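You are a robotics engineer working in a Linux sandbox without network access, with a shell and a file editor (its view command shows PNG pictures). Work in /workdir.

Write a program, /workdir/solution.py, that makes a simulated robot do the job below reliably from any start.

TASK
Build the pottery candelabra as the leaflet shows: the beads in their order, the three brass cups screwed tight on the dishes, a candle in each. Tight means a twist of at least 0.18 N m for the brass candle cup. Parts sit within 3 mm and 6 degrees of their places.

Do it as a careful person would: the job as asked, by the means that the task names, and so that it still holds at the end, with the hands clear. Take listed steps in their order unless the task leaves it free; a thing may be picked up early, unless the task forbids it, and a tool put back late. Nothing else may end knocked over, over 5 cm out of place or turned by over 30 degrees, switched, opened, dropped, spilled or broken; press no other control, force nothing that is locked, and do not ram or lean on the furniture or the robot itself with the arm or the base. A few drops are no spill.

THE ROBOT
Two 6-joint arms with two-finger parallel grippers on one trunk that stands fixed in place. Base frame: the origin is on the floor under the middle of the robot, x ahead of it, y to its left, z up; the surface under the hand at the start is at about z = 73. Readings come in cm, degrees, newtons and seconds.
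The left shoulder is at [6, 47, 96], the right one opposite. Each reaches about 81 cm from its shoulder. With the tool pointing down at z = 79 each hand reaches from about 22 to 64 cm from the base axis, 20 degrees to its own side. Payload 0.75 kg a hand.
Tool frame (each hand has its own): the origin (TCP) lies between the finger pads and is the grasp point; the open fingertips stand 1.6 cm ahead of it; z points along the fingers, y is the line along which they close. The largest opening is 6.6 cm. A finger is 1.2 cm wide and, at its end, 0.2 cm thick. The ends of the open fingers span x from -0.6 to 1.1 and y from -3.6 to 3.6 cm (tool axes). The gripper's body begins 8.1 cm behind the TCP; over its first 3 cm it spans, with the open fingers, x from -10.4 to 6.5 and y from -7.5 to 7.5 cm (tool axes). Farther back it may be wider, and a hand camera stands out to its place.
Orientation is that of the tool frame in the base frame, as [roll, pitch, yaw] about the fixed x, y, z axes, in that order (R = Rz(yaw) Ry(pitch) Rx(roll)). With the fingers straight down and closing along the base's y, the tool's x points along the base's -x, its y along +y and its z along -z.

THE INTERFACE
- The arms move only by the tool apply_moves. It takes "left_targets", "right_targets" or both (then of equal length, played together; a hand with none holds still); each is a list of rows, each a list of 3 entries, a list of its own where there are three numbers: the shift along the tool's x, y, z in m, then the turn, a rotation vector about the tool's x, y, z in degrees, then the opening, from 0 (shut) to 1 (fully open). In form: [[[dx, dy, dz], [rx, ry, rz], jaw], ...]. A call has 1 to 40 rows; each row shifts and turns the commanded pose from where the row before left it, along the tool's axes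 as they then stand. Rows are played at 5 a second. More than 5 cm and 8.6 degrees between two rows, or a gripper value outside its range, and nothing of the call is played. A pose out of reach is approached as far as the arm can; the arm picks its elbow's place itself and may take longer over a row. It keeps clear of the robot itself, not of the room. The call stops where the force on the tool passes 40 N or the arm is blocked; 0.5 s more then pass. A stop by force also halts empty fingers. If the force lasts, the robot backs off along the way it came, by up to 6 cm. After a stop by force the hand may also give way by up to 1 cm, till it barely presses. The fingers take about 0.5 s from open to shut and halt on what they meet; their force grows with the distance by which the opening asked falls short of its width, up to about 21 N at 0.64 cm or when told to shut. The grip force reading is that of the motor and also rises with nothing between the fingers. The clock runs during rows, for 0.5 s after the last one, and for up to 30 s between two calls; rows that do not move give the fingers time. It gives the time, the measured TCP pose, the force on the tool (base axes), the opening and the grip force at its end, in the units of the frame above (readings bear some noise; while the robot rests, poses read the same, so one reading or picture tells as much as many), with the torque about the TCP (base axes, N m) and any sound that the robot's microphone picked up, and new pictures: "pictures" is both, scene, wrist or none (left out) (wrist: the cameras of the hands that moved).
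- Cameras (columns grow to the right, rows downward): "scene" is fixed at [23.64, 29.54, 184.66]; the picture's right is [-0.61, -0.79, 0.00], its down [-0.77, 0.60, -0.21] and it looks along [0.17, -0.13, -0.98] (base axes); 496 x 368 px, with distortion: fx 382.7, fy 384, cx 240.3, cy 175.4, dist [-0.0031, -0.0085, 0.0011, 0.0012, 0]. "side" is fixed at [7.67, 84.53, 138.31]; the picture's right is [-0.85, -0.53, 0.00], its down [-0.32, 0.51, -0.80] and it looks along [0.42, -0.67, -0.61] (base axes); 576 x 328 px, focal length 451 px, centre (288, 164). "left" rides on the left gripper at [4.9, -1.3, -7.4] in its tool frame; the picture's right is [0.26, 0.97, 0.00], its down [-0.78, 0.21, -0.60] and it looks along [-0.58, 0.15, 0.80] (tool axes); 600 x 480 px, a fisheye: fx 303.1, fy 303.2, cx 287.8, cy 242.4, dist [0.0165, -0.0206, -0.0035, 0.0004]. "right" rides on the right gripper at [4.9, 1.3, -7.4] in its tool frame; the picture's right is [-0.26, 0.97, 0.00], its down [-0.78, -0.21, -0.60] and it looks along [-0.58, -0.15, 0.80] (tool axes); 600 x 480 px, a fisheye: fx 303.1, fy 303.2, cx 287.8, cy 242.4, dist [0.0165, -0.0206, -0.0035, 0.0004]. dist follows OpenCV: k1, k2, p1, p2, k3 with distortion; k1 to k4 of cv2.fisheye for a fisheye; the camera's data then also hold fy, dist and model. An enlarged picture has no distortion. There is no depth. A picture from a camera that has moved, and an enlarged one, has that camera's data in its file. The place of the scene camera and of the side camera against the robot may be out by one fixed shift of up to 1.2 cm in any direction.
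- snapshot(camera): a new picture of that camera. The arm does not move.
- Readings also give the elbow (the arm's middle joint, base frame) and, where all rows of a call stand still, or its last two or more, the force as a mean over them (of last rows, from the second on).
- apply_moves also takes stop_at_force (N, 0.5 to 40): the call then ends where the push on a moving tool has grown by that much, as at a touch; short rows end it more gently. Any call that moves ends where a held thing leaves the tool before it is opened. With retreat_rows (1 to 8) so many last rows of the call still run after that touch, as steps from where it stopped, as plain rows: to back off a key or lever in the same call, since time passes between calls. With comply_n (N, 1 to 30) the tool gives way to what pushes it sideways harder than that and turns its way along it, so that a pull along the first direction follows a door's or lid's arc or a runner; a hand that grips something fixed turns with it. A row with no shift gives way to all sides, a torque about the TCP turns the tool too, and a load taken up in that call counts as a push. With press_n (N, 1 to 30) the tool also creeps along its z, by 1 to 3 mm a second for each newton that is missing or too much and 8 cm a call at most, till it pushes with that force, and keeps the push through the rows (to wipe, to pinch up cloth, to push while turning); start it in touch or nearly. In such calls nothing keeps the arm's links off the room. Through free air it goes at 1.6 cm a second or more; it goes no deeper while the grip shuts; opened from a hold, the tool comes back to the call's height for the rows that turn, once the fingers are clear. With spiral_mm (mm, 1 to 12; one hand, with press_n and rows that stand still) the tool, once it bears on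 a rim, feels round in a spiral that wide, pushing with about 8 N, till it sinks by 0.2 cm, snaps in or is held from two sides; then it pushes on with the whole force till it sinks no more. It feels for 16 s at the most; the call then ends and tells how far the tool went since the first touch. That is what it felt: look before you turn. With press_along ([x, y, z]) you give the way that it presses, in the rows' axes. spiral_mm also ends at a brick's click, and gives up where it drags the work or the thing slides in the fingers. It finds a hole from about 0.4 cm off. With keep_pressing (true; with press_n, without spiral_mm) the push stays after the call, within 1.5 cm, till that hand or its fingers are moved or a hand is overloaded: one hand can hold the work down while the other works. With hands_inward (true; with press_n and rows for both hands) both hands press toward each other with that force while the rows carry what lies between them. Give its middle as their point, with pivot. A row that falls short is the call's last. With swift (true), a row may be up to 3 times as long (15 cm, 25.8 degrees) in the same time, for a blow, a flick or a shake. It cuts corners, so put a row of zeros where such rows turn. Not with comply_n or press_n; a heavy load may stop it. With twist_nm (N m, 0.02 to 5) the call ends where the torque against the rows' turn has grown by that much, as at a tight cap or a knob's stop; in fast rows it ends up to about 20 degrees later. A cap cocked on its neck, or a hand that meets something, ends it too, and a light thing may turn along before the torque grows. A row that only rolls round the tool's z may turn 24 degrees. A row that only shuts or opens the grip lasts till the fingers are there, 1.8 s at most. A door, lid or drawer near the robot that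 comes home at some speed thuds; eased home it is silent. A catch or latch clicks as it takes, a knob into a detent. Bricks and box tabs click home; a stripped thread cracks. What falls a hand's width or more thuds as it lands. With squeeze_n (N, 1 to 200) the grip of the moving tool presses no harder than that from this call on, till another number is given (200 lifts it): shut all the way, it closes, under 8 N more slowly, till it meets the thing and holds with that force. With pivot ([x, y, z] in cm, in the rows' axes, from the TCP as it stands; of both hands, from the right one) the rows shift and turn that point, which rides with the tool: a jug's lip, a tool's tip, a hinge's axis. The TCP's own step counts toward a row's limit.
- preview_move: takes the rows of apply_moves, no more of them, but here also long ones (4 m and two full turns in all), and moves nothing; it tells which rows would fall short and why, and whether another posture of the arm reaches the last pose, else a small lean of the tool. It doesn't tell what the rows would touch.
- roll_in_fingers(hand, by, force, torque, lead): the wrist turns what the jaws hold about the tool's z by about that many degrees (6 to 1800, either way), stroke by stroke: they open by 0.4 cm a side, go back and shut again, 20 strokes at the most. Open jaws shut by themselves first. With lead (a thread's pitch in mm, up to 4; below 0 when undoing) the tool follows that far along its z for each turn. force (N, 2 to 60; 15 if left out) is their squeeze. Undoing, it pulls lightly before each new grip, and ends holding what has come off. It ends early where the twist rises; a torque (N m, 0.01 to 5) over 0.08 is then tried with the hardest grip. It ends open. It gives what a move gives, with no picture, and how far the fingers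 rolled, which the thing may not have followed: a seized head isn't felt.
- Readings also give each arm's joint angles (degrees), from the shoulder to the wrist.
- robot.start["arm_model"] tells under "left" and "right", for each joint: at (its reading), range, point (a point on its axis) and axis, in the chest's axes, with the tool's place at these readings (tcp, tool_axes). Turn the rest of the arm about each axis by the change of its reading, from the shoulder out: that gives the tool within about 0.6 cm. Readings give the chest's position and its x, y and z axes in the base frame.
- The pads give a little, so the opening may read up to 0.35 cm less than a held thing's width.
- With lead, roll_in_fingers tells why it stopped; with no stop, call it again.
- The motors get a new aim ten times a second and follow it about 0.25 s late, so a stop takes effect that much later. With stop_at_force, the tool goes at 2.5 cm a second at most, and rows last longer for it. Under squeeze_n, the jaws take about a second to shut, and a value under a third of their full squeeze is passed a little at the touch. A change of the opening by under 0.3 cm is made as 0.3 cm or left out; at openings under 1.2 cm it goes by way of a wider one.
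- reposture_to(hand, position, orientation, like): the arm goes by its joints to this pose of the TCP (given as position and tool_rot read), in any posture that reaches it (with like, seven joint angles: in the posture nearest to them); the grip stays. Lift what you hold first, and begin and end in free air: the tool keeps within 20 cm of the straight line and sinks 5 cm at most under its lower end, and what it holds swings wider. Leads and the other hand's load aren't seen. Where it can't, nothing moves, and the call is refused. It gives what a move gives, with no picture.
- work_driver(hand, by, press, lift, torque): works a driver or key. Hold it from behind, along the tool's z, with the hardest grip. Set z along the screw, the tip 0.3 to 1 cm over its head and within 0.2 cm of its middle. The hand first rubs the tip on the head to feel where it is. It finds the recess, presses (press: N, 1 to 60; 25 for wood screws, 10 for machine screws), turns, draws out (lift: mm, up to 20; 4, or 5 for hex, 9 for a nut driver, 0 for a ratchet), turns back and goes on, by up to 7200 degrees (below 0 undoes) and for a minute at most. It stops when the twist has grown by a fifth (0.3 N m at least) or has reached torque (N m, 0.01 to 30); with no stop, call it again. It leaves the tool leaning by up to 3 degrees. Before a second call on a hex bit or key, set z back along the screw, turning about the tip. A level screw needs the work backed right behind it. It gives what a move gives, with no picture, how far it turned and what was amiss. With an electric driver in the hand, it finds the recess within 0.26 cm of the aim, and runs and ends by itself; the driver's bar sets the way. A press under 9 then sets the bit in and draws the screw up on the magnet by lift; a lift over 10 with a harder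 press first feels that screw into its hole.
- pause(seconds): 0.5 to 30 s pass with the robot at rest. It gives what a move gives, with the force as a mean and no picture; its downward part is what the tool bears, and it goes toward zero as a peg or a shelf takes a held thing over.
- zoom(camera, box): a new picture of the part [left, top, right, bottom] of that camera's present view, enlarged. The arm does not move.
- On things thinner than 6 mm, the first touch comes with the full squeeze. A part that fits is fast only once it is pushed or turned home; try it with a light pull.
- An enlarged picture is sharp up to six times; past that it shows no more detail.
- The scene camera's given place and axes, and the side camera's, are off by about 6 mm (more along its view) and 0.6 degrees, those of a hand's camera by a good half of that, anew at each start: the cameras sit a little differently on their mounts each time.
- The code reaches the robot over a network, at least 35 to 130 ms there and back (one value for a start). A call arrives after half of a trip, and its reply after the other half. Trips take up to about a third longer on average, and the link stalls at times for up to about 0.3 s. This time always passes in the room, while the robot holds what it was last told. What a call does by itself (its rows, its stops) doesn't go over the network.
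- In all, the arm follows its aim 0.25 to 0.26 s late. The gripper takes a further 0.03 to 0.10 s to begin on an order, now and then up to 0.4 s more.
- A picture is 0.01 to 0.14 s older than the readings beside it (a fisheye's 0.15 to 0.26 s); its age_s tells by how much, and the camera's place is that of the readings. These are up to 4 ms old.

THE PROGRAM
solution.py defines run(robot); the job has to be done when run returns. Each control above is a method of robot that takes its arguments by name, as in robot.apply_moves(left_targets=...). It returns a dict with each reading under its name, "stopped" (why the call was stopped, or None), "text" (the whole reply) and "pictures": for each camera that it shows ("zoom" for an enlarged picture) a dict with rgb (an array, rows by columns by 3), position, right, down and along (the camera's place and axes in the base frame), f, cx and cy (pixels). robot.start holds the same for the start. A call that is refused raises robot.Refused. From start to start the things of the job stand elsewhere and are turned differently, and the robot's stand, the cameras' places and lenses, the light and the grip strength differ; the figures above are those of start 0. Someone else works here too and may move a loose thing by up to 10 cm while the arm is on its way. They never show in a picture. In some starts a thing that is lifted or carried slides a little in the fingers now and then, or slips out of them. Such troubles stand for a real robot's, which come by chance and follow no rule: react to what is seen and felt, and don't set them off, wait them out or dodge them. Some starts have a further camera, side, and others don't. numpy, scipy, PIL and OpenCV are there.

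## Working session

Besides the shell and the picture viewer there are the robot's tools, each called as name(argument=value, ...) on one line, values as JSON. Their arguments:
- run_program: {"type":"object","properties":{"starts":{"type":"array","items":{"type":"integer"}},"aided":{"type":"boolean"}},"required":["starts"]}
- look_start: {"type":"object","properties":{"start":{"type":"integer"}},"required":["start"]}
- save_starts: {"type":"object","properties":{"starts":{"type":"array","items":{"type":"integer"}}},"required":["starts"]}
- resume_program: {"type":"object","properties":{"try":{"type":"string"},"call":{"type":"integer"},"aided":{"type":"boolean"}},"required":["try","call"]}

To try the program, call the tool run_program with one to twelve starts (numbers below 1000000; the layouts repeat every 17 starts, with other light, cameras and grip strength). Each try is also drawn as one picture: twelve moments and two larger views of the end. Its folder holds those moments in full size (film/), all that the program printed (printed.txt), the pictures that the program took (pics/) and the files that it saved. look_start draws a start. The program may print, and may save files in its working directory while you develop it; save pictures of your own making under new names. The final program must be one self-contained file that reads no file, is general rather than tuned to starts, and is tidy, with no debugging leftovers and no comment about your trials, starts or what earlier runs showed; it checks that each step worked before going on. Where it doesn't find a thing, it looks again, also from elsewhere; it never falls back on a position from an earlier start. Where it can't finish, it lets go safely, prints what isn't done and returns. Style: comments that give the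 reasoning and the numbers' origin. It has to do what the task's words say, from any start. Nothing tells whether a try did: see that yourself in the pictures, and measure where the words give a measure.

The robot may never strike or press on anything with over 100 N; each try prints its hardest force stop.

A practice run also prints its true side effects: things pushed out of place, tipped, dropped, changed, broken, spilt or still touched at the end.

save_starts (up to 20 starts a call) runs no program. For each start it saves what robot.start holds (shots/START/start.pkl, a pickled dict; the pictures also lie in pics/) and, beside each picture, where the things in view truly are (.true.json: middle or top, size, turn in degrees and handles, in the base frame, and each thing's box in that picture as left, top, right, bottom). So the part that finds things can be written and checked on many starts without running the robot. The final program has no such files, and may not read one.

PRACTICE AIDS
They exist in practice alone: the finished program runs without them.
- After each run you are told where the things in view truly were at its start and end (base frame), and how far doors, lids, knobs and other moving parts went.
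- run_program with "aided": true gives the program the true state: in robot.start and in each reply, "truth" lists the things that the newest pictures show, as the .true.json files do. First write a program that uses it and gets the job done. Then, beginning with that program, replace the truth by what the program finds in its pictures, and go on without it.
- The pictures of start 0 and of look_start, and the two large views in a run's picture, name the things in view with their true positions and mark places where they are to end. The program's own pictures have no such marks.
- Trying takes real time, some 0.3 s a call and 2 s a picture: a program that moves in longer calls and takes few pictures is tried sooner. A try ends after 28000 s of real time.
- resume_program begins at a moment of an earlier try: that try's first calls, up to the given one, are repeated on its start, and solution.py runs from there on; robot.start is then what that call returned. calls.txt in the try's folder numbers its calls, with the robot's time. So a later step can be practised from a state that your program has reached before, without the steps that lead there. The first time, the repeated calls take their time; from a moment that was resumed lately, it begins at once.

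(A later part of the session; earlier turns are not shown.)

```bash
cd /workdir && cat src/p5_survey.py src/p6_room.py
```

```text
# ---------------------------------------------------------------- the table, seen from overhead

TABLE, MAT = 73.0, 73.9              # heights of the table and of the mat on it
MAP_CORNER, MAP_SCALE, MAP_SIZE = np.array([92.0, 80.0]), 5, (420, 800)    # 5 cells to the cm
MAP_HEIGHT = 75.0                    # the pictures are laid onto this plane, that of most parts
MIDDLE = np.s_[110:335, 175:575]     # x 25 to 70, y -35 to 45: mostly dark mat or light table

# Colours as log(red/green), log(green/blue) and log(green), less those of the ground (the mean
# of mat and table), which takes out the light and the camera's cast: mean and spread.
COLOURS = {
    'mat': ((0.05, -0.03, -0.3), (0.04, 0.05, 0.25)),
    'table': ((-0.04, 0.03, 0.15), (0.035, 0.035, 0.2)),
    'ball': ((-0.48, -0.68, -0.15), (0.15, 0.18, 0.4)),
    'barrel': ((-0.53, 0.0, 0.1), (0.13, 0.12, 0.35)),
    'diamond': ((0.5, -0.05, -0.4), (0.17, 0.13, 0.35)),
    'disc': ((-0.08, 0.6, 0.44), (0.08, 0.2, 0.17)),
    'dish': ((-0.23, -0.24, 0.52), (0.05, 0.07, 0.22)),
    'cup': ((0.22, 0.95, -0.65), (0.17, 0.42, 0.5)),
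    'candle': ((-0.1, 0.17, 0.36), (0.07, 0.06, 0.25)),
    'cloth': ((0.39, -0.13, -0.5), (0.05, 0.04, 0.2)),
    'other': ((-0.2, -0.3, -0.5), (0.4, 0.4, 0.9)),
}


def tints(rgb):
    level = np.log(rgb + np.float32(6))
    return np.stack([level[..., 0] - level[..., 1], level[..., 1] - level[..., 2], level[..., 1]], -1)


def cell(point):
    """Row and column on the map."""
    return (MAP_CORNER - np.asarray(point)[..., :2]) * MAP_SCALE


def oblong(length, width, yaw=0.0):
    """A filter kernel on the map: a round-ended bar, or a disc where it is as wide as long."""
    half = int(length / 2 * MAP_SCALE) + 1
    x, y = np.mgrid[-half:half + 1, -half:half + 1] / MAP_SCALE
    X = np.dstack([x, y]) @ about(2, yaw)[:2, :2]
    X[..., 0] = np.maximum(np.abs(X[..., 0]) - (length - width) / 2, 0)
    return (norm(X) <= width / 2).astype(np.uint8)


def mean_over(image, kernel, hole=None):
    if hole is not None:
        kernel = kernel - np.pad(hole, (len(kernel) - len(hole)) // 2)
    return cv2.filter2D(image, -1, kernel.astype(np.float32) / kernel.sum())


class Thing:
    """A loose part: its kind, its pose, and how well it showed."""

    def __init__(self, kind, p, R, score):
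        self.kind, self.shape, self.p, self.R, self.score = kind, SHAPES[kind], p, R, score


def overhead_tiles(robot):
    """The scene camera's view as nine enlarged tiles that overlap a little."""
    height, width = robot.start['pictures']['scene']['rgb'].shape[:2]
    tiles = []
    for column, row in np.ndindex(3, 3):
        box = (np.array([column, row] * 2) * 0.32 + [0, 0, 0.36, 0.36]) * ([width, height] * 2)
        picture = robot.zoom(camera='scene', box=[round(side) for side in box])['pictures']['zoom']
        tiles.append(View(picture, np.array(picture['position']),
                          np.array([picture[k] for k in ('right', 'down', 'along')])))
    return tiles


class Survey:
    """A map of the table from views that were taken at one place, sorted by colour.

    `regions` are the maps of the mat, the cloth and the leaflet, where they are known already.
    """

    def __init__(self, tiles, regions=None):
        self.tiles, self.eye = tiles, tiles[0].eye
        cells = np.moveaxis(np.indices(MAP_SIZE), 0, -1)
        plane = np.dstack([MAP_CORNER - cells / MAP_SCALE, np.full(MAP_SIZE, MAP_HEIGHT)])
        colour, total = np.zeros(MAP_SIZE + (3,), np.float32), np.zeros(MAP_SIZE, np.float32)
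        for tile in tiles:
            pixels = tile.project(plane).astype(np.float32)
            inside = np.minimum(pixels, np.array(tile.mask.shape[::-1]) - 1 - pixels).min(-1)
            weight = np.clip(inside, 0, 40) * tile.shows(pixels) * (angle(self.eye - plane, UP) < 60)
            colour += cv2.remap(tile.smooth, pixels, None, cv2.INTER_LINEAR) * weight[..., None]
            total += weight
        colour /= np.maximum(total, 1e-6)[..., None]
        self.colour = colour  #DEV
        tint = tints(colour)
        sample = tint[MIDDLE][total[MIDDLE] > 0][::9]
        if regions:
            on_mat = regions[0][MIDDLE][total[MIDDLE] > 0][::9] > 0
        else:
            on_mat = sample[:, 2] < np.percentile(sample[:, 2], [25, 80]).mean()
        if on_mat.all() or not on_mat.any():
            raise Trouble('the mat and the table do not both show')
        for _ in range(1 if regions else 5):
            grounds = np.array([np.median(sample[part], axis=0) for part in (on_mat, ~on_mat)])
            on_mat = norm((sample[:, None] - grounds) * [1, 1, 0.25]).argmin(1) == 0
        tint -= grounds.mean(0)
        odds = {name: np.exp(-0.5 * (((tint - mean) / spread) ** 2).sum(-1)) / np.prod(spread)
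                for name, (mean, spread) in COLOURS.items()}
        total = sum(odds.values()) + 0.02
        self.share = {name: (odd / total).astype(np.float32) for name, odd in odds.items()}
        self.ground = self.share['mat'] + self.share['table']
        self.regions = regions or self.find_regions(tint[..., 2] < -0.05)
        self.mat, self.cloth, self.leaflet = self.regions

    def find_regions(self, dark):
        def large(share, width):
            """Where a colour fills patches at least this wide."""
            patch = (mean_over(share, oblong(1.5, 1.5)) > 0.5).astype(np.uint8)
            patch = cv2.morphologyEx(patch, cv2.MORPH_CLOSE, oblong(1.5, 1.5))
            return cv2.morphologyEx(patch, cv2.MORPH_OPEN, oblong(width, width))
        cloth = large(self.share['cloth'] + self.share['diamond'], 5.5)
        far = np.arange(MAP_SIZE[0])[:, None] < cell([68, 0])[0]       # beyond the work
        leaflet = large((1 - self.ground) * far, 9)
        leaflet &= mean_over(self.share['dish'], oblong(12, 12)) > 0.15
        # The mat is the dark patch in the middle; parts on it may have bitten off corners.
        dark = (cv2.blur(self.share['mat'] * dark, (3, 3)) > 0.5).astype(np.uint8)
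        _, patches = cv2.connectedComponents(cv2.morphologyEx(dark, cv2.MORPH_OPEN, oblong(2, 2)))
        middle = patches[MIDDLE]
        cells = np.argwhere(patches == np.bincount(middle[middle > 0], minlength=2).argmax())
        mat = np.zeros(MAP_SIZE, np.uint8)
        if len(cells):
            corners = cv2.boxPoints(cv2.minAreaRect(cells[:, ::-1].astype(np.float32)))
            cv2.fillPoly(mat, [np.round(corners).astype(np.int32)], 1)
        return mat, cloth, leaflet

    def place(self, row_column, height):
        """The point at this height that shows at a cell of the map."""
        seen = np.r_[MAP_CORNER - np.array(row_column) / MAP_SCALE, MAP_HEIGHT]
        return self.eye + (seen - self.eye) * (height - self.eye[2]) / (MAP_HEIGHT - self.eye[2])

    def shown_at(self, points):
        """The cells of the map at which points show."""
        rays = points - self.eye
        return cell(self.eye + rays * (MAP_HEIGHT - self.eye[2]) / rays[..., 2:])

    def floor(self, row_column):
        row, column = np.clip(np.round(row_column).astype(int), 0, np.array(MAP_SIZE) - 1)
        return MAT if self.mat[row, column] else TABLE

    def find_base(self):
        """The plate's pose, but for which end is which, or None."""
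        pale = cv2.resize(self.share['dish'] * (1 - self.leaflet), None, fx=0.5, fy=0.5,
                          interpolation=cv2.INTER_AREA)
        found = []
        for yaw in range(0, 180, 3):
            inner, outer = oblong(14.2, 4.4, yaw), oblong(16.2, 6.4, yaw)   # at half scale
            match = mean_over(pale, inner) - mean_over(pale, outer, inner)
            found.append((match.max(), yaw, np.unravel_index(match.argmax(), match.shape)))
        score, yaw, where = max(found)
        where, along = 2 * np.array(where) + 0.5, about(2, yaw)[:, 0]
        debug('base in map %.2f' % score, yaw)  #DEV
        if score < 0.35:
            return None
        floors = [self.floor(where + MAP_SCALE * x * along[:2]) for x in (-12, 0, 12)]
        height = (np.mean(floors) + floors[1]) / 2 + PLATE_THICKNESS
        return self.place(where, height), about(2, yaw)

    def patch(self, model, p, R):
        """The cells of the map that a model covers."""
        covered = np.zeros(MAP_SIZE, np.uint8)
        for shape, offset in model:
            cells = self.shown_at((shape.cloud + offset) @ R.T + p)[:, ::-1]
            cv2.fillPoly(covered, [cv2.convexHull(np.round(8 * cells).astype(np.int32))], 1, shift=3)
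        return covered

    def hints(self, free):
        """Patches of a part's colour and size with bare ground round them: (kind, cells)."""
        for kind, shape in SHAPES.items():
            share = self.share[kind] + (kind == 'diamond') * self.share['cloth']
            core, reach = 1.7 * shape.radius, 2 * max(shape.radius, shape.half) + 0.6
            ring = oblong(reach + 2, reach + 2), oblong(reach, reach)
            match = ((mean_over(share * free, oblong(core, core)) - mean_over(share, *ring))
                     * np.clip(2 * mean_over(self.ground, *ring), 0, 1))
            cells = np.argwhere((share + self.share['other']) * free > 0.3)
            while match.max() > 0.2:
                where = np.unravel_index(match.argmax(), MAP_SIZE)
                cv2.circle(match, (int(where[1]), int(where[0])), int(0.6 * reach * MAP_SCALE), 0, -1)
                for _ in range(3):
                    blob = cells[norm(cells - where) < 0.5 * reach * MAP_SCALE]
                    where = blob.mean(0) if len(blob) else where
                if len(blob) > 20:
                    yield kind, blob

    def try_as(self, kind, blob, lying):
        """The thing that a patch shows if it is of this kind, scored by outline and colour."""
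        shape, where = SHAPES[kind], blob.mean(0)
        p = self.place(where, self.floor(where) + (shape.radius if lying else shape.half))
        tile = min(self.tiles, key=lambda t: np.abs(t.project(p) / t.mask.shape[::-1] - 0.5).max())
        if lying:
            along = np.r_[np.linalg.eigh(np.cov(blob.T))[1][:, 1], 0]
            starts = [(p, frame(along @ about(2, yaw))) for yaw in (-35, 0, 35, 145, 180, 215)]
        else:
            starts = [(q, np.eye(3)) for q in search(tile, alone(shape), p, np.eye(3), 14)]
        fit = best(Fit(tile, alone(shape), start, belief([0.7, 0.7, 0.2], [4, 4, 15]),
                       (5, 3, 2, 1.5, 1.5)) for start in starts)
        patch = self.patch(alone(shape), fit.p, fit.R)
        inside, border = patch > 0, cv2.dilate(patch, oblong(1.4, 1.4)) > patch
        if not inside.any():
            return Thing(kind, p, np.eye(3), 0), inside
        contrast = self.ground[border].mean() - self.ground[inside].mean()
        score = 0.35 * fit.score + 0.4 * contrast + 0.25 * self.share[kind][inside].mean()
        return Thing(kind, fit.p, fit.R if lying else np.eye(3), score), inside

    def count_as_ground(self, model, p, R):
        """Make the pale plate part of the ground, so that a coloured part shows on it."""
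        plate = cv2.dilate(self.patch(model, p, R), oblong(1.4, 1.4))
        for name in ('dish', 'candle', 'other'):
            self.ground += self.share[name] * plate
            self.share[name] *= 1 - plate

    def find_things(self, model, p, R):
        """All that may be loose parts, beside the candelabra that stands at this pose."""
        taken = cv2.dilate(self.patch(model, p, R), oblong(1.4, 1.4)) | self.leaflet | self.cloth
        taken[int(cell([16, 0])[0]):] = 1                  # the robot's own place
        # Glare and shade make the yellowish parts look alike, so each is tried as all of them.
        alike, guesses = ('disc', 'dish', 'cup', 'candle'), []
        for hint, blob in self.hints(1 - taken):
            for kind in alike if hint in alike else (hint,):
                guesses += [self.try_as(kind, blob, lying)
                            for lying in range(1 + (kind in ('barrel', 'cup', 'candle')))]
        things = []
        for thing, inside in sorted(guesses, key=lambda guess: -guess[0].score):
            if thing.score > 0.4 and taken[inside].mean() < 0.35:
                things.append(thing)
                taken |= inside
        return things


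# ------------------------------------------------------------------------------ keeping clear

# Balls (x, y, z, radius) that fill a finger, with y counted from half the opening, and the rest
# of the hand: its rail, the camera in use, the second camera on the far side, and the wrist.
FINGER_BALLS = np.array([(x, y, z, r) for *xs, y, z, r in (
    (0.05, 0.55, 0.15, 1.4, 0.27), (-0.2, 0.65, 0.38, 0.6, 0.38), (-0.45, 0.75, 0.66, -0.5, 0.55),
    (-0.7, 0.8, 1.0, -1.7, 0.75), (-0.9, 0.9, 1.3, -3.0, 1.0), (-1.6, 1.6, 1.65, -4.6, 1.3),
    (-1.7, 1.7, 1.85, -6.2, 1.4)) for x in xs])
HAND_BALLS = np.array([(x, y, -8.7, 1.8) for x in (-1.6, 1.6) for y in (-6.2, -3.1, 0, 3.1, 6.2)]
                      + [(5.2, y, -8.6, 1.8) for y in (-1.3, 1.3)]
                      + [(-5.5, 0, -10.8, 2.2), (-9.8, 0, -11.7, 3.4)]
                      + [(0, 0, z, 3.4) for z in (-13, -16.5, -20)])
# The robot won't let a hand into its own stand: behind this x and below this z, as they read.
STAND_X, STAND_Z = 18.4, 84.6
NO_WAY = 1000.0                      # the cost of what can't be done


def outside(sideways, upward):
    """Signed distance from a body, given those from its side and from its end."""
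    return (np.hypot(np.maximum(sideways, 0), np.maximum(upward, 0))
            + np.minimum(np.maximum(sideways, upward), 0))


def off_plate(points):
    """Level distance from the plate's outline, for points in the base's frame."""
    return outside(np.abs(points[..., 0]) - 12.3, np.abs(points[..., 1]) - PLATE_HALF_WIDTH + 2) - 2


class Room:
    """Everything that stands on the table, for working out how close a hand comes to it."""

    def __init__(self, survey, things, base):
        self.things, self.base = things, base
        self.shift = np.zeros(3)     # where the arms find things, less where the survey saw them

        def distances(region):
            away, within = (cv2.distanceTransform(part.astype(np.uint8), cv2.DIST_L2, 5)
                            for part in (region == 0, region > 0))
            return np.clip(away - within, -500, 500) / MAP_SCALE
        self.regions = survey.regions
        self.maps = np.dstack([distances(region) for region in self.regions])

    def slide(self, offset):
        """Move all that the survey saw, once a hand has seen how far off it is."""
        self.shift = self.shift + offset * [1, 1, 0]
        for thing in self.things:
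            thing.p = thing.p + offset * [1, 1, 0]

    def level_gaps(self, points):
        """Level distances from the mat, the cloth and the leaflet; below 0 inside."""
        cells = np.clip(np.round(cell(points - self.shift)).astype(int), 0, np.array(MAP_SIZE) - 1)
        return np.moveaxis(self.maps[cells[..., 0], cells[..., 1]], -1, 0)

    def floor(self, points):
        return np.where(self.level_gaps(points)[0] < 0, MAT, TABLE)

    def gaps(self, points, radii, without=()):
        """The gaps between balls and each obstacle, along a new last axis."""
        mat, cloth, leaflet = self.level_gaps(points)
        height, base = points[..., 2] - TABLE, self.base
        gaps = [np.minimum(height, outside(mat, height - (MAT - TABLE))),
                outside(cloth, height - np.clip(4 - cloth, 4, 10)) + 1,   # a soft heap, 10 cm high
                leaflet + 0.2 * np.maximum(height - 2, 0)]                # it leans back
        bodies = [(t.p, t.R[:, 2], t.shape) for t in self.things if t not in without]
        if base not in without:
            local = (points - base.p) @ base.R
            gaps.append(outside(off_plate(local), local[..., 2]))
            bodies += [(base.p + base.R @ offset, base.R[:, 2], shape)
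                       for shape, offset in base.model()[1:]]
        low, high = points.reshape(-1, 3).min(0) - 12, points.reshape(-1, 3).max(0) + 12
        for centre, axis, shape in bodies:
            if (low < centre).all() and (centre < high).all():
                relative = points - centre
                along = relative @ axis
                beside = np.sqrt(np.maximum((relative ** 2).sum(-1) - along ** 2, 0))
                gaps.append(outside(beside - shape.radius, np.abs(along) - shape.half))
        return np.stack(gaps, -1) - np.asarray(radii)[..., None]

    @staticmethod
    def arm_balls(arm, q, opening, held=None):
        """The middles and radii of balls that fill the fingers, the hand and the forearm."""
        _, joints, p, R = arm.links(q)
        finger = FINGER_BALLS + [0, opening / 2, 0, 0]
        balls = [finger, finger * [1, -1, 1, 1], HAND_BALLS]
        if held:
            reach = max(held.shape.half - 0.6 * held.shape.radius, 0)
            balls.append([np.r_[held.p + k * reach * held.R[:, 2], 1.15 * held.shape.radius]
                          for k in (-1, 0, 1)])
        balls = np.vstack(balls)
        forearm = [joints[..., 4, :] * (1 - k) + joints[..., 2, :] * k for k in (0.15, 0.3, 0.5)]
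        points = np.concatenate([p[..., None, :] + balls[:, :3] @ np.swapaxes(R, -1, -2),
                                 np.stack(forearm, -2)], -2)
        return points, np.r_[balls[:, 3], [3.3] * 3]

    def stand_gap(self, arm, q, held=None):
        points, radii = self.arm_balls(arm, q - arm.zero, FULL_OPENING, held)
        return (outside(points[..., 0] - STAND_X, points[..., 2] - STAND_Z) - radii).min(-1)

    def arm_gaps(self, arm, q, opening, without=(), held=None):
        """The least gap between the arm and each obstacle, for each set of joint angles."""
        gaps = self.gaps(*self.arm_balls(arm, q, opening, held), without)
        gaps[..., :2 * len(FINGER_BALLS), 0] += 0.6        # the fingertips may brush the floor
        return np.concatenate([gaps.min(-2), self.stand_gap(arm, q, held)[..., None]], -1)

    def cost(self, arm, p, R, opening, stations, without=()):
        """How awkward it is to work at each of these poses.

        The hand also has to pass `stations`: (cm back along the tool, cm up) from the pose.
        """
        back, up = np.array(stations, float).T[..., None]
        points = p[..., None, :] - back * R[..., None, :, 2] + up * UP
        axes = np.broadcast_to(R[..., None, :, :], points.shape + (3,))
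        spare = arm.spare(points, axes).min(-1)
        able = (spare > 0) & (R[..., 2, 2] < -0.2)
        cost = np.full(spare.shape, NO_WAY)
        if able.any():
            q = arm.inverse(points[able], axes[able])
            gaps = self.arm_gaps(arm, q, opening, without).min(1)
            cost[able] = (np.square(np.maximum(1.5 - gaps, 0)).sum(-1)
                          + 40 * np.maximum(0.2 - gaps, 0).sum(-1)
                          + 0.7 * np.square(np.maximum(2 - spare[able], 0))
                          + np.square(q[:, 0, 3] / 90) + np.square(q[:, 0, 5] / 150)
                          + NO_WAY * (gaps.min(-1) < -0.3))
        return cost

    def route(self, arm, p, R):
        """A joint path to a pose: up, across at the lowest height that is clear, and down."""
        def raised(point, axes, height):
            point = np.r_[point[:2], max(height, point[2])]
            while norm(point - HAND * axes[:, 2] - arm.shoulder) > LONGEST + 0.5:
                point = point + 0.3 * unit((arm.shoulder - point) * [1, 1, 0])
            return point, axes
        for height in np.arange(min(arm.pose[0][2], p[2]), 108, 2):
            first, last = raised(*arm.pose, height), raised(p, R, height)
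            over = np.linspace(arm.inverse(*first), arm.inverse(*last), 40)
            opening = max(arm.opening, arm.jaw * FULL_OPENING)
            if self.arm_gaps(arm, over, opening, held=arm.held).min() > 2.2:
                break
        return np.vstack([arm.line(arm.pose, first), over, arm.line(last, (p, R))])
```

```bash
cd /workdir && cat src/p7_plan.py
```

```text
# ------------------------------------------------------------------------------------- planning

# Where a part is gripped: the tool's x and z at which its middle sits, and how far up its own
# axis the grip is moved.  Flat parts sit near the fingertips, which then stay off the floor; a
# cup sits on the tool's axis, round which it is turned; a candle's foot stays free for the cup.
GRIPS = {'diamond': (0.3, 0.9, 0), 'ball': (0.3, 0.9, 0), 'barrel': (0.3, 0.9, 0),
         'disc': (0.3, 1.2, 0), 'dish': (0.3, 1.1, 0.25), 'cup': (0.05, 1.1, 0),
         'candle': (0.3, 1.1, 1.8)}
BEADS = ('diamond', 'ball', 'barrel', 'disc')          # these may go on either way up
LEANS = np.r_[0:50:5, 50:66:2, 70, 75:180:15]    # angles between the fingers and a part's axis
# The tilts at which a part can be let go on the table, each with its cost: a squat part rocks
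# upright from 20 degrees (a cup tips at 40), a long one may also be laid on its side, and a dish
# that is stood on its rim falls onto its foot.
SET_DOWN = ({kind: ((0, 0), (20, 6)) for kind in SHAPES}
            | {'cup': ((0, 0), (20, 6), (90, 20)), 'dish': ((0, 0), (20, 6), (70, 20))}
            | {kind: ((0, 0), (90, 20)) for kind in ('barrel', 'candle')})
LOOK = (5, 3)                        # a hand looks at its work from so far back and so far up
HOVER = 3.0                          # a part is first held this high over its rod
UPRIGHT_REACH = 53.5                 # from a shoulder, fingers down; 56.7 with nothing to spare


def gripped(kind, lean):
    """A part as it sits in the fingers, with its pose in the tool's frame."""
    x, z, up = GRIPS[kind]
    R = leaning(0, lean).T
    return Thing(kind, np.array([x, 0, z]) - up * R[:, 2], R, 1.0)


def open_for(kind, room):
    """The fingers' opening that leaves this much room on each side of a part."""
    return min(2 * (SHAPES[kind].radius + room), FULL_OPENING)


def resting_height(shape, axis):
    """Height of a part's middle over the floor that it touches."""
    return -(shape.cloud @ frame(axis)[2]).min()


class Plan:
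    """A pose at which an arm has a part in its fingers, and how awkward that is."""

    def __init__(self, cost, arm, held, p, R, thing=None):
        self.cost, self.arm, self.held, self.p, self.R, self.thing = cost, arm, held, p, R, thing
        self.tightness = cost        # the share of the cost that comes from this pose alone

    @property
    def possible(self):
        return self.cost < NO_WAY / 2


def cheapest(plans):
    return min(plans, key=lambda plan: plan.cost, default=Plan(NO_WAY, None, None, None, None))


class Planner:
    """Chooses hands, grips and places."""

    def __init__(self, arms):
        self.arms, self.room = arms, None
        self.failures = []           # places at which a grip has come to nothing
        self.variety = 0.0           # grows with trouble, so that a new try is made another way
        self.random = np.random.default_rng(0)

    def failures_at(self, thing):
        return sum(norm(thing.p - p) < 3 for p in self.failures)

    def distances(self, points):
        """Level distances from each arm's shoulder, along a new first axis."""
        return np.array([norm((points - arm.shoulder)[..., :2]) for arm in self.arms])

    def pose(self, arm, held, point, axis, opening, stations, without=(), extra=None):
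        """The best of all tool poses that have a held part at this point, along this axis."""
        # One of them points straight away from the shoulder, for the longest reach.
        x, y, _ = (point - arm.shoulder) * [1, 1, 0] @ frame(axis)
        R = (frame(axis) @ about(2, np.degrees(np.arctan2(y, x)) + np.arange(0, 360, 10))
             @ swing(DOWN @ held.R[:, 2], UP) @ DOWN)
        p = point - R @ held.p
        cost = self.room.cost(arm, p, R, opening, stations, without)
        cost += self.variety * self.random.random(len(cost)) + (extra(p, R) if extra else 0)
        return Plan(cost.min(), arm, held, p[cost.argmin()], R[cost.argmin()])

    def mount(self, arm, held, index):
        """How to put a held part into its place on a rod."""
        base, lean = self.room.base, angle(held.R[:, 2], -UP)
        seat = base.seat(index, held.kind)
        rise = base.mouth(index, held.kind) + HOVER + held.shape.half - seat
        plan = self.pose(arm, held, base.p + base.R @ [ROD_X[index], 0, seat], base.R[:, 2],
                         open_for(held.kind, 0.6), [(0, 0), (0, rise), LOOK])
        if held.kind == 'cup':       # it has to run true when the last joint turns
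            plan.cost += NO_WAY * (lean > 4 or norm(held.p[:2]) > 0.35)
        else:                        # from a leaning hand, the camera sees under the part
            plan.cost += (max(30 - lean, 0) / 20) ** 2
        return plan

    def mounters(self, kind, index):
        """The arms that could mount a part of this kind with a good grip."""
        held = gripped(kind, 0 if kind == 'cup' else 35)
        return [arm for arm in self.arms if self.mount(arm, held, index).possible]

    def onward(self, arm, kind, index):
        """For each lean of the grip, the cost of all that follows it.

        Where a part can't be mounted at once it is set down and taken anew: upright, for which
        the camera under the hand allows a lean of 55, or else lying and turned another way.
        """
        costs = np.full(len(LEANS), NO_WAY)
        for tilt, cost in SET_DOWN[kind]:
            costs = np.minimum(costs, np.where(np.abs(LEANS - tilt) <= 55, 15 + cost, NO_WAY))
        if index is None:
            return costs
        if arm not in self.mounters(kind, index):          # a leaning hand reaches farther across
            costs += 10 + np.abs(LEANS - 40) / 8
        return np.minimum(costs, [self.mount(arm, gripped(kind, lean), index).cost for lean in LEANS])

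    def grasp(self, things, index, current=None):
        """The best grip on one of these things of one kind, given the rod that it is for.

        With `current`, a plan whose hand is already there, small changes are preferred.
        """
        plans = []
        for arm in self.arms if things else ():
            kind, onward = things[0].kind, self.onward(arm, things[0].kind, index)
            stay = current and arm is current.arm
            extra = (lambda p, R: norm((R - current.R).reshape(-1, 9))) if stay else None
            for thing in things:
                axes = [thing.R[:, 2]] + [-thing.R[:, 2]] * (kind in BEADS)
                more = (30 * max(0.6 - thing.score, 0) + 4 * (current is not None and not stay)
                        + arm.parked + 8 * self.failures_at(thing))
                # The farthest go first, while the stacks that the arm passes over are low.
                more -= 0.8 * max(self.distances(thing.p).min() - 62, 0)
                for axis in axes:
                    for lean, later in zip(LEANS, onward):
                        if later < NO_WAY / 2 and abs(angle(axis, UP) - lean) < 75:
                            plan = self.pose(arm, gripped(kind, lean), thing.p, axis,
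                                             open_for(kind, 1.0), [(0, 0), (2.5, 0), LOOK, (0, 4)],
                                             [thing], extra)
                            plan.cost, plan.thing = plan.cost + later + more, thing
                            plans.append(plan)
        return cheapest(plans)

    def blocker(self, things, index):
        """The part that should be moved aside before one of these things is gripped, if any."""
        room, plan = self.room, self.grasp(things, index)
        if plan.possible and plan.tightness < 10:
            return None
        everything, costs = room.things, {None: min(plan.cost, NO_WAY / 2) - 8}
        for other in everything:
            if other not in things and any(norm(other.p - thing.p) < 16 for thing in things):
                room.things = [thing for thing in everything if thing is not other]
                costs[other] = self.grasp(things, index).cost
        room.things = everything
        return min(costs, key=costs.get)

    def set_down(self, arm, index=None, shift=None):
        """Where to put the held part, to take it anew for a rod or to let the base pass."""
        room, held = self.room, arm.held
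        spots = np.mgrid[27:66:3, -45:46:3, 0:1].reshape(3, -1).T.astype(float)
        spots[:, 2] = room.floor(spots)
        free = room.gaps(spots + 2 * UP, 0)[:, 1:].min(1)
        if shift is not None:
            free = np.minimum(free, self.swept(spots, shift[None])[0])
        next_arms = self.arms if index is None else self.mounters(held.kind, index) or self.arms
        away = np.array([norm((spots - each.shoulder)[:, :2]) for each in next_arms])
        size = max(held.shape.radius, held.shape.half)
        cost = (np.maximum(np.abs(away.min(0) - 42) - 8, 0) + 0.4 * np.maximum(9 - free, 0) ** 2
                + 0.05 * norm(spots - arm.pose[0]) + 2 * (away.min(0) > 52) + 2 * (spots[:, 0] < 29)
                + NO_WAY * (free < size + 2) + NO_WAY * (np.abs(room.level_gaps(spots)[0]) < size + 1.5)
                + NO_WAY * (norm((spots - arm.shoulder)[:, :2]) > 72))
        plans = []
        for k in np.argsort(cost)[:100]:
            for tilt, more in SET_DOWN[held.kind]:
                for yaw in range(0, 360, 30) if tilt > 45 else (0,):
                    if cheapest(plans).cost > cost[k] + more + 2:
                        axis = (about(2, arm.bearing(spots[k]) + yaw) @ about(1, tilt))[:, 2]
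                        point = spots[k] + resting_height(held.shape, axis) * UP
                        plan = self.pose(arm, held, point, axis, open_for(held.kind, 0.8),
                                         [(0, 0), (0, 4), LOOK])
                        if tilt == 90 and plan.possible:   # it must then lie right for a new grip
                            plan.cost += min(self.pose(each, gripped(held.kind, 60), point, axis, 5,
                                                       [(0, 0), LOOK]).cost for each in next_arms)
                        plan.cost += cost[k] + more
                        plans = [cheapest(plans + [plan])]
        return cheapest(plans)

    def swept(self, points, shifts):
        """For each shift of the base, how near its plate comes to each point on the way."""
        base = self.room.base
        places = base.p + shifts[:, None, None] * np.linspace(0, 1, 12)[:, None]
        return off_plate((points[:, None] - places) @ about(2, base.yaw)).min(-1)

    def drag(self):
        """How to pull the base to where the cups can be screwed on from straight above.

        Returns the shift, the things in its way, and the grip on the middle rod.
        """
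        room, base = self.room, self.room.base
        shifts = np.mgrid[-28:1, -24:25, 0:1].reshape(3, -1).T.astype(float)
        shifts = shifts[shifts[:, 0] <= -0.03 * np.abs(shifts[:, 1])]    # never up onto the mat
        rim = np.mgrid[-15:16:2, -5.4:5.5:5.4, 0:1].reshape(3, -1).T @ about(2, base.yaw).T
        rim = base.p + shifts[:, None] + rim
        on_mat = (room.floor(rim) == MAT).mean(1)
        points = np.array([thing.p for thing in room.things]).reshape(-1, 3)
        gaps = self.swept(points, shifts) - [thing.shape.radius for thing in room.things]
        rods = base.rods() + shifts[:, None]
        nearer, farther = np.sort(self.distances(rods), 0)
        # Half on the mat it would rock on the mat's edge; near the stand a hand has no room.
        cost = (0.2 * norm(shifts) + 3 * (on_mat % 1 > 0) + 40 * on_mat * (1 - on_mat)
                + 5 * (gaps < 1.5).sum(1) + 0.5 * (gaps < 4).sum(1)
                + 0.5 * np.maximum(nearer.max(1) - UPRIGHT_REACH + 2, 0)
                + 0.5 * np.maximum(farther - 64, 0).sum(1)
                + 1.5 * np.maximum(STAND_X + 9 - rods[..., 0], 0).sum(1)
                + NO_WAY * (nearer.max(1) > UPRIGHT_REACH)
                + NO_WAY * (rods[..., 0].min(1) < STAND_X + 6))
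        # To reach a far part the arm lies low over the last 32 cm, where no rod should stand.
        for point, distances in zip(points, self.distances(points).T):
            if distances.min() > 64:
                back = unit((self.arms[distances.argmin()].shoulder - point) * [1, 1, 0])
                lane = point + np.clip((rods - point) @ back, 0, 32)[..., None] * back
                cost += np.maximum(11 - norm((rods - lane)[..., :2]).min(1), 0)
        for k in np.argsort(cost)[:40]:
            in_way = [thing for thing, gap in zip(room.things, gaps[k]) if gap < 1.5]
            plan = cheapest(self.pinch(arm, lean, shifts[k], in_way)
                            for arm in self.arms for lean in (30, 38, 46))
            if cost[k] < NO_WAY / 2 and plan.cost < 25:
                return shifts[k], in_way, plan
        raise Trouble('there is no way to bring the base within reach')

    def pinch(self, arm, lean, shift, gone):
        """A grip on the middle rod, low down so that the base doesn't tip when it is pulled."""
        room, held = self.room, gripped('ball', lean)

        def on_the_way(p, R):
            return sum(room.cost(arm, p + share * shift, R, 3.0, [(0, 0), LOOK], gone + [room.base])
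                       for share in (0.33, 0.67, 1)) / 2
        return self.pose(arm, held, room.base.p + 2.2 * room.base.R[:, 2], room.base.R[:, 2], 3.0,
                         [(0, 0), LOOK], gone, on_the_way)

    def overview(self, arm, lean, roll):
        """A pose near this lean and roll from which the hand's camera sees the whole base."""
        middle = self.room.base.p + 3 * UP
        more, distance = np.mgrid[0:40:2, 25:38:3].reshape(2, -1)
        R = leaning(arm.bearing(middle), lean + more) @ about(2, roll)
        # The base then shows just clear of the fingers, 13 degrees inward from the tool's z.
        ahead = np.array([4.9, 0, -7.4]) + np.outer(distance, about(1, -13)[:, 2])
        p = middle - (R @ ahead[..., None])[..., 0]
        cost = self.room.cost(arm, p, R, FULL_OPENING, [(0, 0), (-2, 0)]) + 0.3 * more + 0.5 * distance
        return Plan(cost.min(), arm, None, p[cost.argmin()], R[cost.argmin()])

    def viewpoint(self, point, turn_away):
        """A pose from which a hand's camera sees a point from 16 cm, from a side that varies."""
        ahead = Thing('ball', np.array([0.3, 0, 8.0]), leaning(0, 30).T, 1.0)

        def side(arm):
            wanted = about(2, arm.bearing(point) + (0, 50, -50, 20)[turn_away % 4])[:, 0]
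            return lambda p, R: 3 * arm.parked - 10 * R[:, :, 2] @ wanted
        return cheapest(self.pose(arm, ahead, point, UP, FULL_OPENING, [(0, 0)], extra=side(arm))
                        for arm in self.arms)
```

```bash
cd /workdir && sed -n 1,300p src/p8_job.py
```

```text
# -------------------------------------------------------------------------------------- the job

# The leaflet's steps 2 to 7: what goes on the first outer rod, the middle one and the other.
LEAFLET = (('diamond', 'ball', 'diamond'), ('ball', 'disc', 'ball'), ('disc', 'barrel', 'disc'),
           ('dish',) * 3, ('cup',) * 3, ('candle',) * 3)
# Leans and rolls from which an arm first sights the base; together they move every joint.
CALIBRATION = ((0, 0), (5, 70), (30, 20), (5, -70), (20, -20))
# The tilts of its axis at which a part may come to rest, on the flat or on the mat's edge.
TILTS = {'diamond': (0, 25, 50, 90), 'ball': (0, 25, 55, 90), 'barrel': (0, 90), 'disc': (0, 22),
         'dish': (0, 22, 180), 'cup': (0, 90, 180), 'candle': (0, 90)}
STROKE = 140                         # the last joint turns a cup from minus to plus this angle
TIGHT = 0.18                         # N m, as the task asks
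FIRM = 1.4 * TIGHT                   # what is aimed at, where the grip allows it
WRIST_FRICTION = 0.03                # N m that the last joint reads when it turns in free air


class Job:
    def __init__(self, robot):
        self.robot = robot
        self.arms = [Arm(robot, side) for side in ('left', 'right')]
        self.plan = Planner(self.arms)
        self.base = self.room = None
        self.surveyed = None         # the base's place in the survey, until a hand has seen it
        self.drags = 0
        self.doubted = set()         # the rods whose dish has to be looked for again
        self.unsure = True           # whether the table has to be surveyed before going on

    # ---- getting about

    def bring(self, arm, p, R, picture=True):
        arm.parked = False
        if not arm.aim_known:
            if arm.pose[0][2] < 95:                        # a jump begins and ends in free air
                arm.move(arm.pose[0] + 4 * UP, free=False)
            arm.jump(arm.q)
        arm.glide(self.room.route(arm, p, R), picture=picture)

    def bring_to_look(self, plan):
        self.bring(plan.arm, plan.p - LOOK[0] * plan.R[:, 2] + LOOK[1] * UP, plan.R)

    def withdraw(self, arm, picture=False):
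        """Draw the open fingers off a part, first along themselves."""
        p, R = arm.pose
        near, far = (p - 2.5 * R[:, 2], R), (p - LOOK[0] * R[:, 2] + LOOK[1] * UP, R)
        arm.glide(np.vstack([arm.line(arm.pose, near), arm.line(near, far)]), 1.5, picture=picture)

    def park(self, arm):
        """Fold an arm back over the robot's stand, clear of the work and of the scene camera."""
        if not arm.parked:
            p = np.array([11.0, -20.0 * arm.sign, 103.0])
            R = leaning(arm.bearing(p), 0)
            if self.room:
                self.bring(arm, p, R, picture=False)
            arm.jump(arm.inverse(p, R))
            arm.parked = True

    def use(self, arm):
        """Make ready to work with this arm.  Tells whether it had to look at the base first."""
        self.park(self.arms[1 - self.arms.index(arm)])
        views = CALIBRATION[:self.surveyed is not None] if arm.calibrated else CALIBRATION
        for lean, roll in views:
            plan = self.plan.overview(arm, lean, roll)
            if plan.possible:
                arm.jaw = 1.0
                self.bring(arm, plan.p, plan.R)
                picture = arm.picture()
                if not arm.camera_known:
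                    arm.find_camera([picture, self.robot.start['pictures'][arm.side]])
                self.base.sight(arm, arm.view(picture))
        if self.surveyed is not None:
            if not any(self.base.stacks):                  # the survey places a bare plate best
                self.room.slide(self.base.p - self.surveyed - self.room.shift)
            self.surveyed = None
            debug('offset', self.room.shift, 'base', self.base.p, turn_vector(self.base.R))  #DEV
        arm.calibrated = True
        return bool(views)

    # ---- looking

    def survey(self):
        """Find the base and the loose parts from overhead."""
        for arm in self.arms:
            self.park(arm)
        survey = Survey(overhead_tiles(self.robot))
        found = survey.find_base()
        if not found:
            raise Trouble('the base does not show')
        (p, R), base = found, self.base
        shift = self.room.shift if self.room else np.zeros(3)
        if base is None:
            base = self.base = Base(self.arms, p, R)
        else:
            R = R @ about(2, 180 * (R[:, 0] @ base.R[:, 0] < 0))
            if norm((p + shift - base.p)[:2]) > 2 or angle(R[:, 0], base.R[:, 0]) > 6:
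                base.p, base.R = p + shift, R
            base.loosen([1.5, 1.5, 0.5, 3.0, 3.0, 3.0])
        self.room = self.plan.room = Room(survey, survey.find_things(base.model(), p, R), base)
        self.room.slide(shift)
        self.surveyed, self.unsure = p, False
        debug('survey', p, ['%s %.0f %.0f %.2f%s' % (t.kind, *t.p[:2], t.score, 'L' * int(t.R[2, 2] < .5)) for t in self.room.things])  #DEV
        show_survey(survey, self.room)  #DEV

    def loose(self, kind):
        """The loose parts of this kind that a hand may reach: 78 cm from a shoulder at most."""
        return [thing for thing in self.room.things
                if thing.kind == kind and self.plan.distances(thing.p).min() < 78]

    def any_promising(self, kind):
        return any(self.plan.failures_at(thing) < 2 for thing in self.loose(kind))

    def look_around(self, kind):
        """Look for a part with the hands' cameras, which see behind what hides it from overhead."""
        base, room = self.base, self.room
        for side, bearing in ((0, -60), (1, 60), (0, -15), (1, 15), (0, 20), (1, -20)):
            arm = self.arms[side]
            self.use(arm)
            arm.jaw = 1.0
            self.bring(arm, arm.shoulder + about(2, bearing) @ [34, 0, 5], leaning(bearing, 0))
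            try:
                survey = Survey([arm.view()], room.regions)
            except Trouble:
                continue
            survey.count_as_ground(base.model()[:1], base.p, base.R)
            things = survey.find_things(base.model()[1:], base.p, base.R)
            debug('look around', ['%s %.0f %.0f %.2f' % (t.kind, *t.p[:2], t.score) for t in things])  #DEV
            found = [thing for thing in things if thing.kind == kind and thing.score > 0.5]
            room.things = found + [thing for thing in room.things
                                   if all(norm(thing.p - new.p) > 3 for new in found)]
            if self.any_promising(kind):
                return

    def locate(self, thing, view):
        """Find a loose part near its surveyed place, in whichever way it rests."""
        base, model, fits = self.base, alone(thing.shape), []
        # Its height is known well from what it stands on; near the mat's edge that may be either.
        floors = np.unique(self.room.floor(thing.p + 2 * CIRCLE))
        if off_plate((thing.p - base.p) @ base.R) < 0:
            floors = [base.p[2]]
        view.cover(base.model()[1:], base.p, base.R)
        for floor, tilt in product(floors, TILTS[thing.kind]):
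            span = 180 if tilt == 90 and thing.kind in BEADS else 360
            for yaw in range(0, span, 30 if tilt == 90 else 60) if tilt % 180 else (0,):
                R = about(2, yaw) @ about(1, tilt)
                p = np.r_[thing.p[:2], floor + resting_height(thing.shape, R[:, 2])]
                weight = belief([2, 2, 0.25], 12 if tilt % 180 else 4)
                for place in search(view, model, p, R, 80):
                    ray = place - view.eye
                    place = view.eye + ray * np.clip((p - view.eye)[2] / ray[2], 0.8, 1.2)
                    fits.append(Fit(view, model, (place, R), weight, (8, 5, 3, 2, 1.5, 1.5), (p, R)))
                    # The less usual rests, and those that show little outline, need better proof.
                    usual = {0: 1.0, 180: 0.85}.get(tilt, 0.95)
                    fits[-1].score *= usual * min(fits[-1].length / 8, 1)
        fit = best(fits)
        debug('locate', thing.kind, '%.2f' % fit.score, 'len %.0f' % fit.length, fit.p, fit.p - thing.p, 'axis', fit.R[:, 2], np.sort([f.score for f in fits])[::-1][:6])  #DEV
        show('locate', view, fit)  #DEV
        if fit.score < 0.5:
            raise Trouble(f'the {thing.kind} is not where it was seen')
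        if norm((fit.p - thing.p)[:2]) < 2.2:              # farther off, it has been moved
            self.room.slide(fit.p - thing.p)
        thing.p, thing.R, thing.score = fit.p, fit.R, 1.0

    def look_in_hand(self, arm):
        """See how the held part sits in the fingers.  Returns the view, with the part masked."""
        held, (p, R), view = arm.held, arm.pose, arm.view()
        if arm.opening < 2 * held.shape.radius - 0.8:
            arm.held = None
            raise Trouble(f'the {held.kind} has slipped out')
        # The fingers centre it between them, but it may slide on the pads and swing about them.
        model, (p0, R0) = alone(held.shape), (p + R @ (held.p * [1, 0, 1]), R @ held.R)
        weight, reaches = belief([0.4, 0.05, 0.4], [4, 8, 4], R), (10, 8, 5, 3, 2, 1.5, 1.5)
        fit = Fit(view, model, (p0, R0), weight, reaches, step=0.1)
        if fit.score < 0.7:
            tilts = [turn(R @ tilt) @ R0 for tilt in ((0, 0, 0), (0, 14, 0), (0, -14, 0), (0, 30, 0),
                                                      (0, -30, 0), (10, 0, 0), (-10, 0, 0))]
            other = best(Fit(view, model, (place, tilted), weight, reaches[1:], (p0, tilted), 0.1)
                         for tilted in tilts for place in search(view, model, p0, tilted, 40))
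            fit = other if other.score > fit.score + 0.04 else fit
        debug('in hand', held.kind, '%.2f' % fit.score, R.T @ (fit.p - p), R.T @ (fit.p - p0), 'turn', turn_vector(swing(held.R[:, 2], R.T @ fit.R[:, 2])), 'gap', arm.opening)  #DEV
        show('hand', view, fit)  #DEV
        if fit.score < 0.4:
            raise Trouble(f'the {held.kind} does not show in the fingers')
        held.p, held.R = R.T @ (fit.p - p), R.T @ fit.R
        view.cover(model, fit.p, fit.R)
        return view

    def fit_top(self, view, index, p, R):
        """Fit the top part of a stack, with the base seen at this pose.

        A part that is there scores over 0.5, and one that is missing under 0.45.
        """
        kind, axis = self.base.stacks[index][-1], R[:, 2]
        p = p + R @ self.base.top(index)
        fit = best(Fit(view, alone(SHAPES[kind]), (p + up * axis, R), belief([0.08, 0.08, 0.5], 3, R),
                       (6, 4, 3, 2, 1.5, 1.5), (p, R), 0.1) for up in (0, 0.45, 1.0))
        debug('top', kind, '%.2f' % fit.score, 'len %.0f' % fit.length, R.T @ (fit.p - p), 'tilt %.1f' % angle(fit.R[:, 2], axis))  #DEV
        show('top', view, fit)  #DEV
        return fit, (fit.p - p) @ axis, axis

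    def look_at_top(self, arm, index):
        """Returns the fit of a stack's top part, its height over its seat, and the rod's axis."""
        base, view = self.base, arm.view()
        clear = view.mask.copy()
        view.cover(alone(SHAPES[base.stacks[index][-1]]), base.p + base.R @ base.top(index), base.R,
                   grow=10)
        seen = base.sight(arm, view)
        view.mask = clear
        return self.fit_top(view, index, *seen)

    # ---- handling

    def close_on(self, arm, width, name):
        arm.grip(0)
        debug('gap', arm.opening, arm.reply[arm.side + '_grasp_force'])  #DEV
        if not -0.6 < arm.opening - width < 0.3:           # the pads give by up to 0.35 cm
            arm.grip(width + 1.5)
            raise Trouble(f'the fingers did not get hold of the {name}')

    def fetch(self, things, index):
        """Pick up the handiest of these things, and return the arm that holds it."""
        looked = None
        for _ in range(6):
            plan = self.plan.grasp(things, index, looked)
            if not plan.possible:
                raise Trouble('no hand can get at one' if things else 'there is none to be seen')
            arm, thing = plan.arm, plan.thing
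            debug('grasp', arm.side, thing.kind, thing.p, 'cost %.1f' % plan.cost, 'lean %.0f' % angle(plan.held.R[:, 2], -UP), arm.inverse(plan.p, plan.R))  #DEV
            if looked and looked.arm is arm and norm(turn_vector(plan.R @ looked.R.T)) < 25:
                break
            if not self.use(arm):
                arm.jaw = 1.0
                self.bring_to_look(plan)
                self.plan.failures.append(thing.p)
                self.locate(thing, arm.view())
                self.plan.failures.pop()
                looked, things = plan, [thing]
        self.plan.failures.append(thing.p)
        # A second look from just short of the grip takes out the arm's error at this posture.
        arm.jaw = open_for(thing.kind, 1.0) / FULL_OPENING
        arm.move(plan.p - 2.5 * plan.R[:, 2], plan.R, picture=True)
        view = arm.view()
        fit = Fit(view, alone(thing.shape), (thing.p, thing.R), belief(0.3, 3), step=0.1)
        debug('near %.2f' % fit.score, fit.p - thing.p)  #DEV
        show('near', view, fit)  #DEV
        if fit.score < 0.45:
            raise Trouble(f'the {thing.kind} is no longer where it was')
        thing.p, thing.R = fit.p, fit.R
        arm.move(thing.p - arm.pose[1] @ (plan.held.p + 1.9 * UP), pace=1)
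        for short in (1.0, 0.0):
            axis = arm.pose[1][:, 2]
            arm.settle(plan.held.p, thing.p, axis, 0.2)
            arm.steer(plan.held.p, thing.p, axis, arm.miss(plan.held.p, thing.p) @ axis - short,
                      free=short > 0)
        p, R = arm.pose
        debug('at grasp', R.T @ (thing.p - p) - plan.held.p)  #DEV
        if norm(arm.miss(plan.held.p, thing.p)) > 0.8:
            raise Trouble(f'the hand does not get to the {thing.kind}')
        self.close_on(arm, 2 * thing.shape.radius, thing.kind)
        self.room.things.remove(thing)
        upside_down = plan.held.R[:, 2] @ R.T @ thing.R[:, 2] < 0
        arm.held = Thing(thing.kind, R.T @ (thing.p - p),
                         R.T @ thing.R @ about(0, 180 * upside_down), 1.0)
        arm.move(p + 4 * UP, picture=True)
        self.look_in_hand(arm)
        self.plan.failures.pop()
        return arm

    def set_down(self, arm, index=None, shift=None):
        """Put the held part on a free spot."""
        plan, held = self.plan.set_down(arm, index, shift), arm.held
        if not plan.possible:
            raise Trouble(f'there is no place to put the {held.kind} down')
        point, axis = plan.p + plan.R @ held.p, plan.R @ held.R[:, 2]
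        debug('set down', arm.side, held.kind, point, axis, 'cost %.1f' % plan.cost)  #DEV
        self.bring(arm, plan.p + 3 * UP, plan.R)
        self.look_in_hand(arm)
        R = swing(plan.R @ held.R[:, 2], axis) @ plan.R
        # The floor's height is known to some 0.3 cm; the soft joints take up the excess.
        arm.move(point - R @ held.p - 0.3 * UP, R, pace=0.6, free=False)
        p, R = arm.pose
        arm.release(open_for(held.kind, 0.8))
        self.room.things.append(Thing(held.kind, p + R @ held.p, R @ held.R, 1.0))
        self.unsure |= 45 < angle(axis, UP) < 85           # it falls over to one side
        self.withdraw(arm)

    def drag(self, plan, shift):
        """Pull the base along the table by its middle rod: it is too heavy to lift."""
        arm, base = plan.arm, self.base
        arm.jaw = 3.0 / FULL_OPENING
        self.bring_to_look(plan)
        p, _ = base.sight(arm, arm.view())
        goal = plan.p + p - base.p
        arm.move(goal - 2.5 * plan.R[:, 2], plan.R)
        arm.move(goal, plan.R, pace=1, free=False)
        self.close_on(arm, 2 * ROD_RADIUS, 'middle rod')
        # The hand sinks with the plate as that comes off the mat.
        under = base.p + np.mgrid[-13:14:2, -4:5, 0:1].reshape(3, -1).T @ about(2, base.yaw).T
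        way = np.outer(np.linspace(0, 1, 30), shift)
        way[:, 2] = self.room.floor(under + way[:, None]).mean(1) - self.room.floor(under).mean()
        p, R = arm.pose
        self.unsure, self.drags = True, self.drags + 1
```

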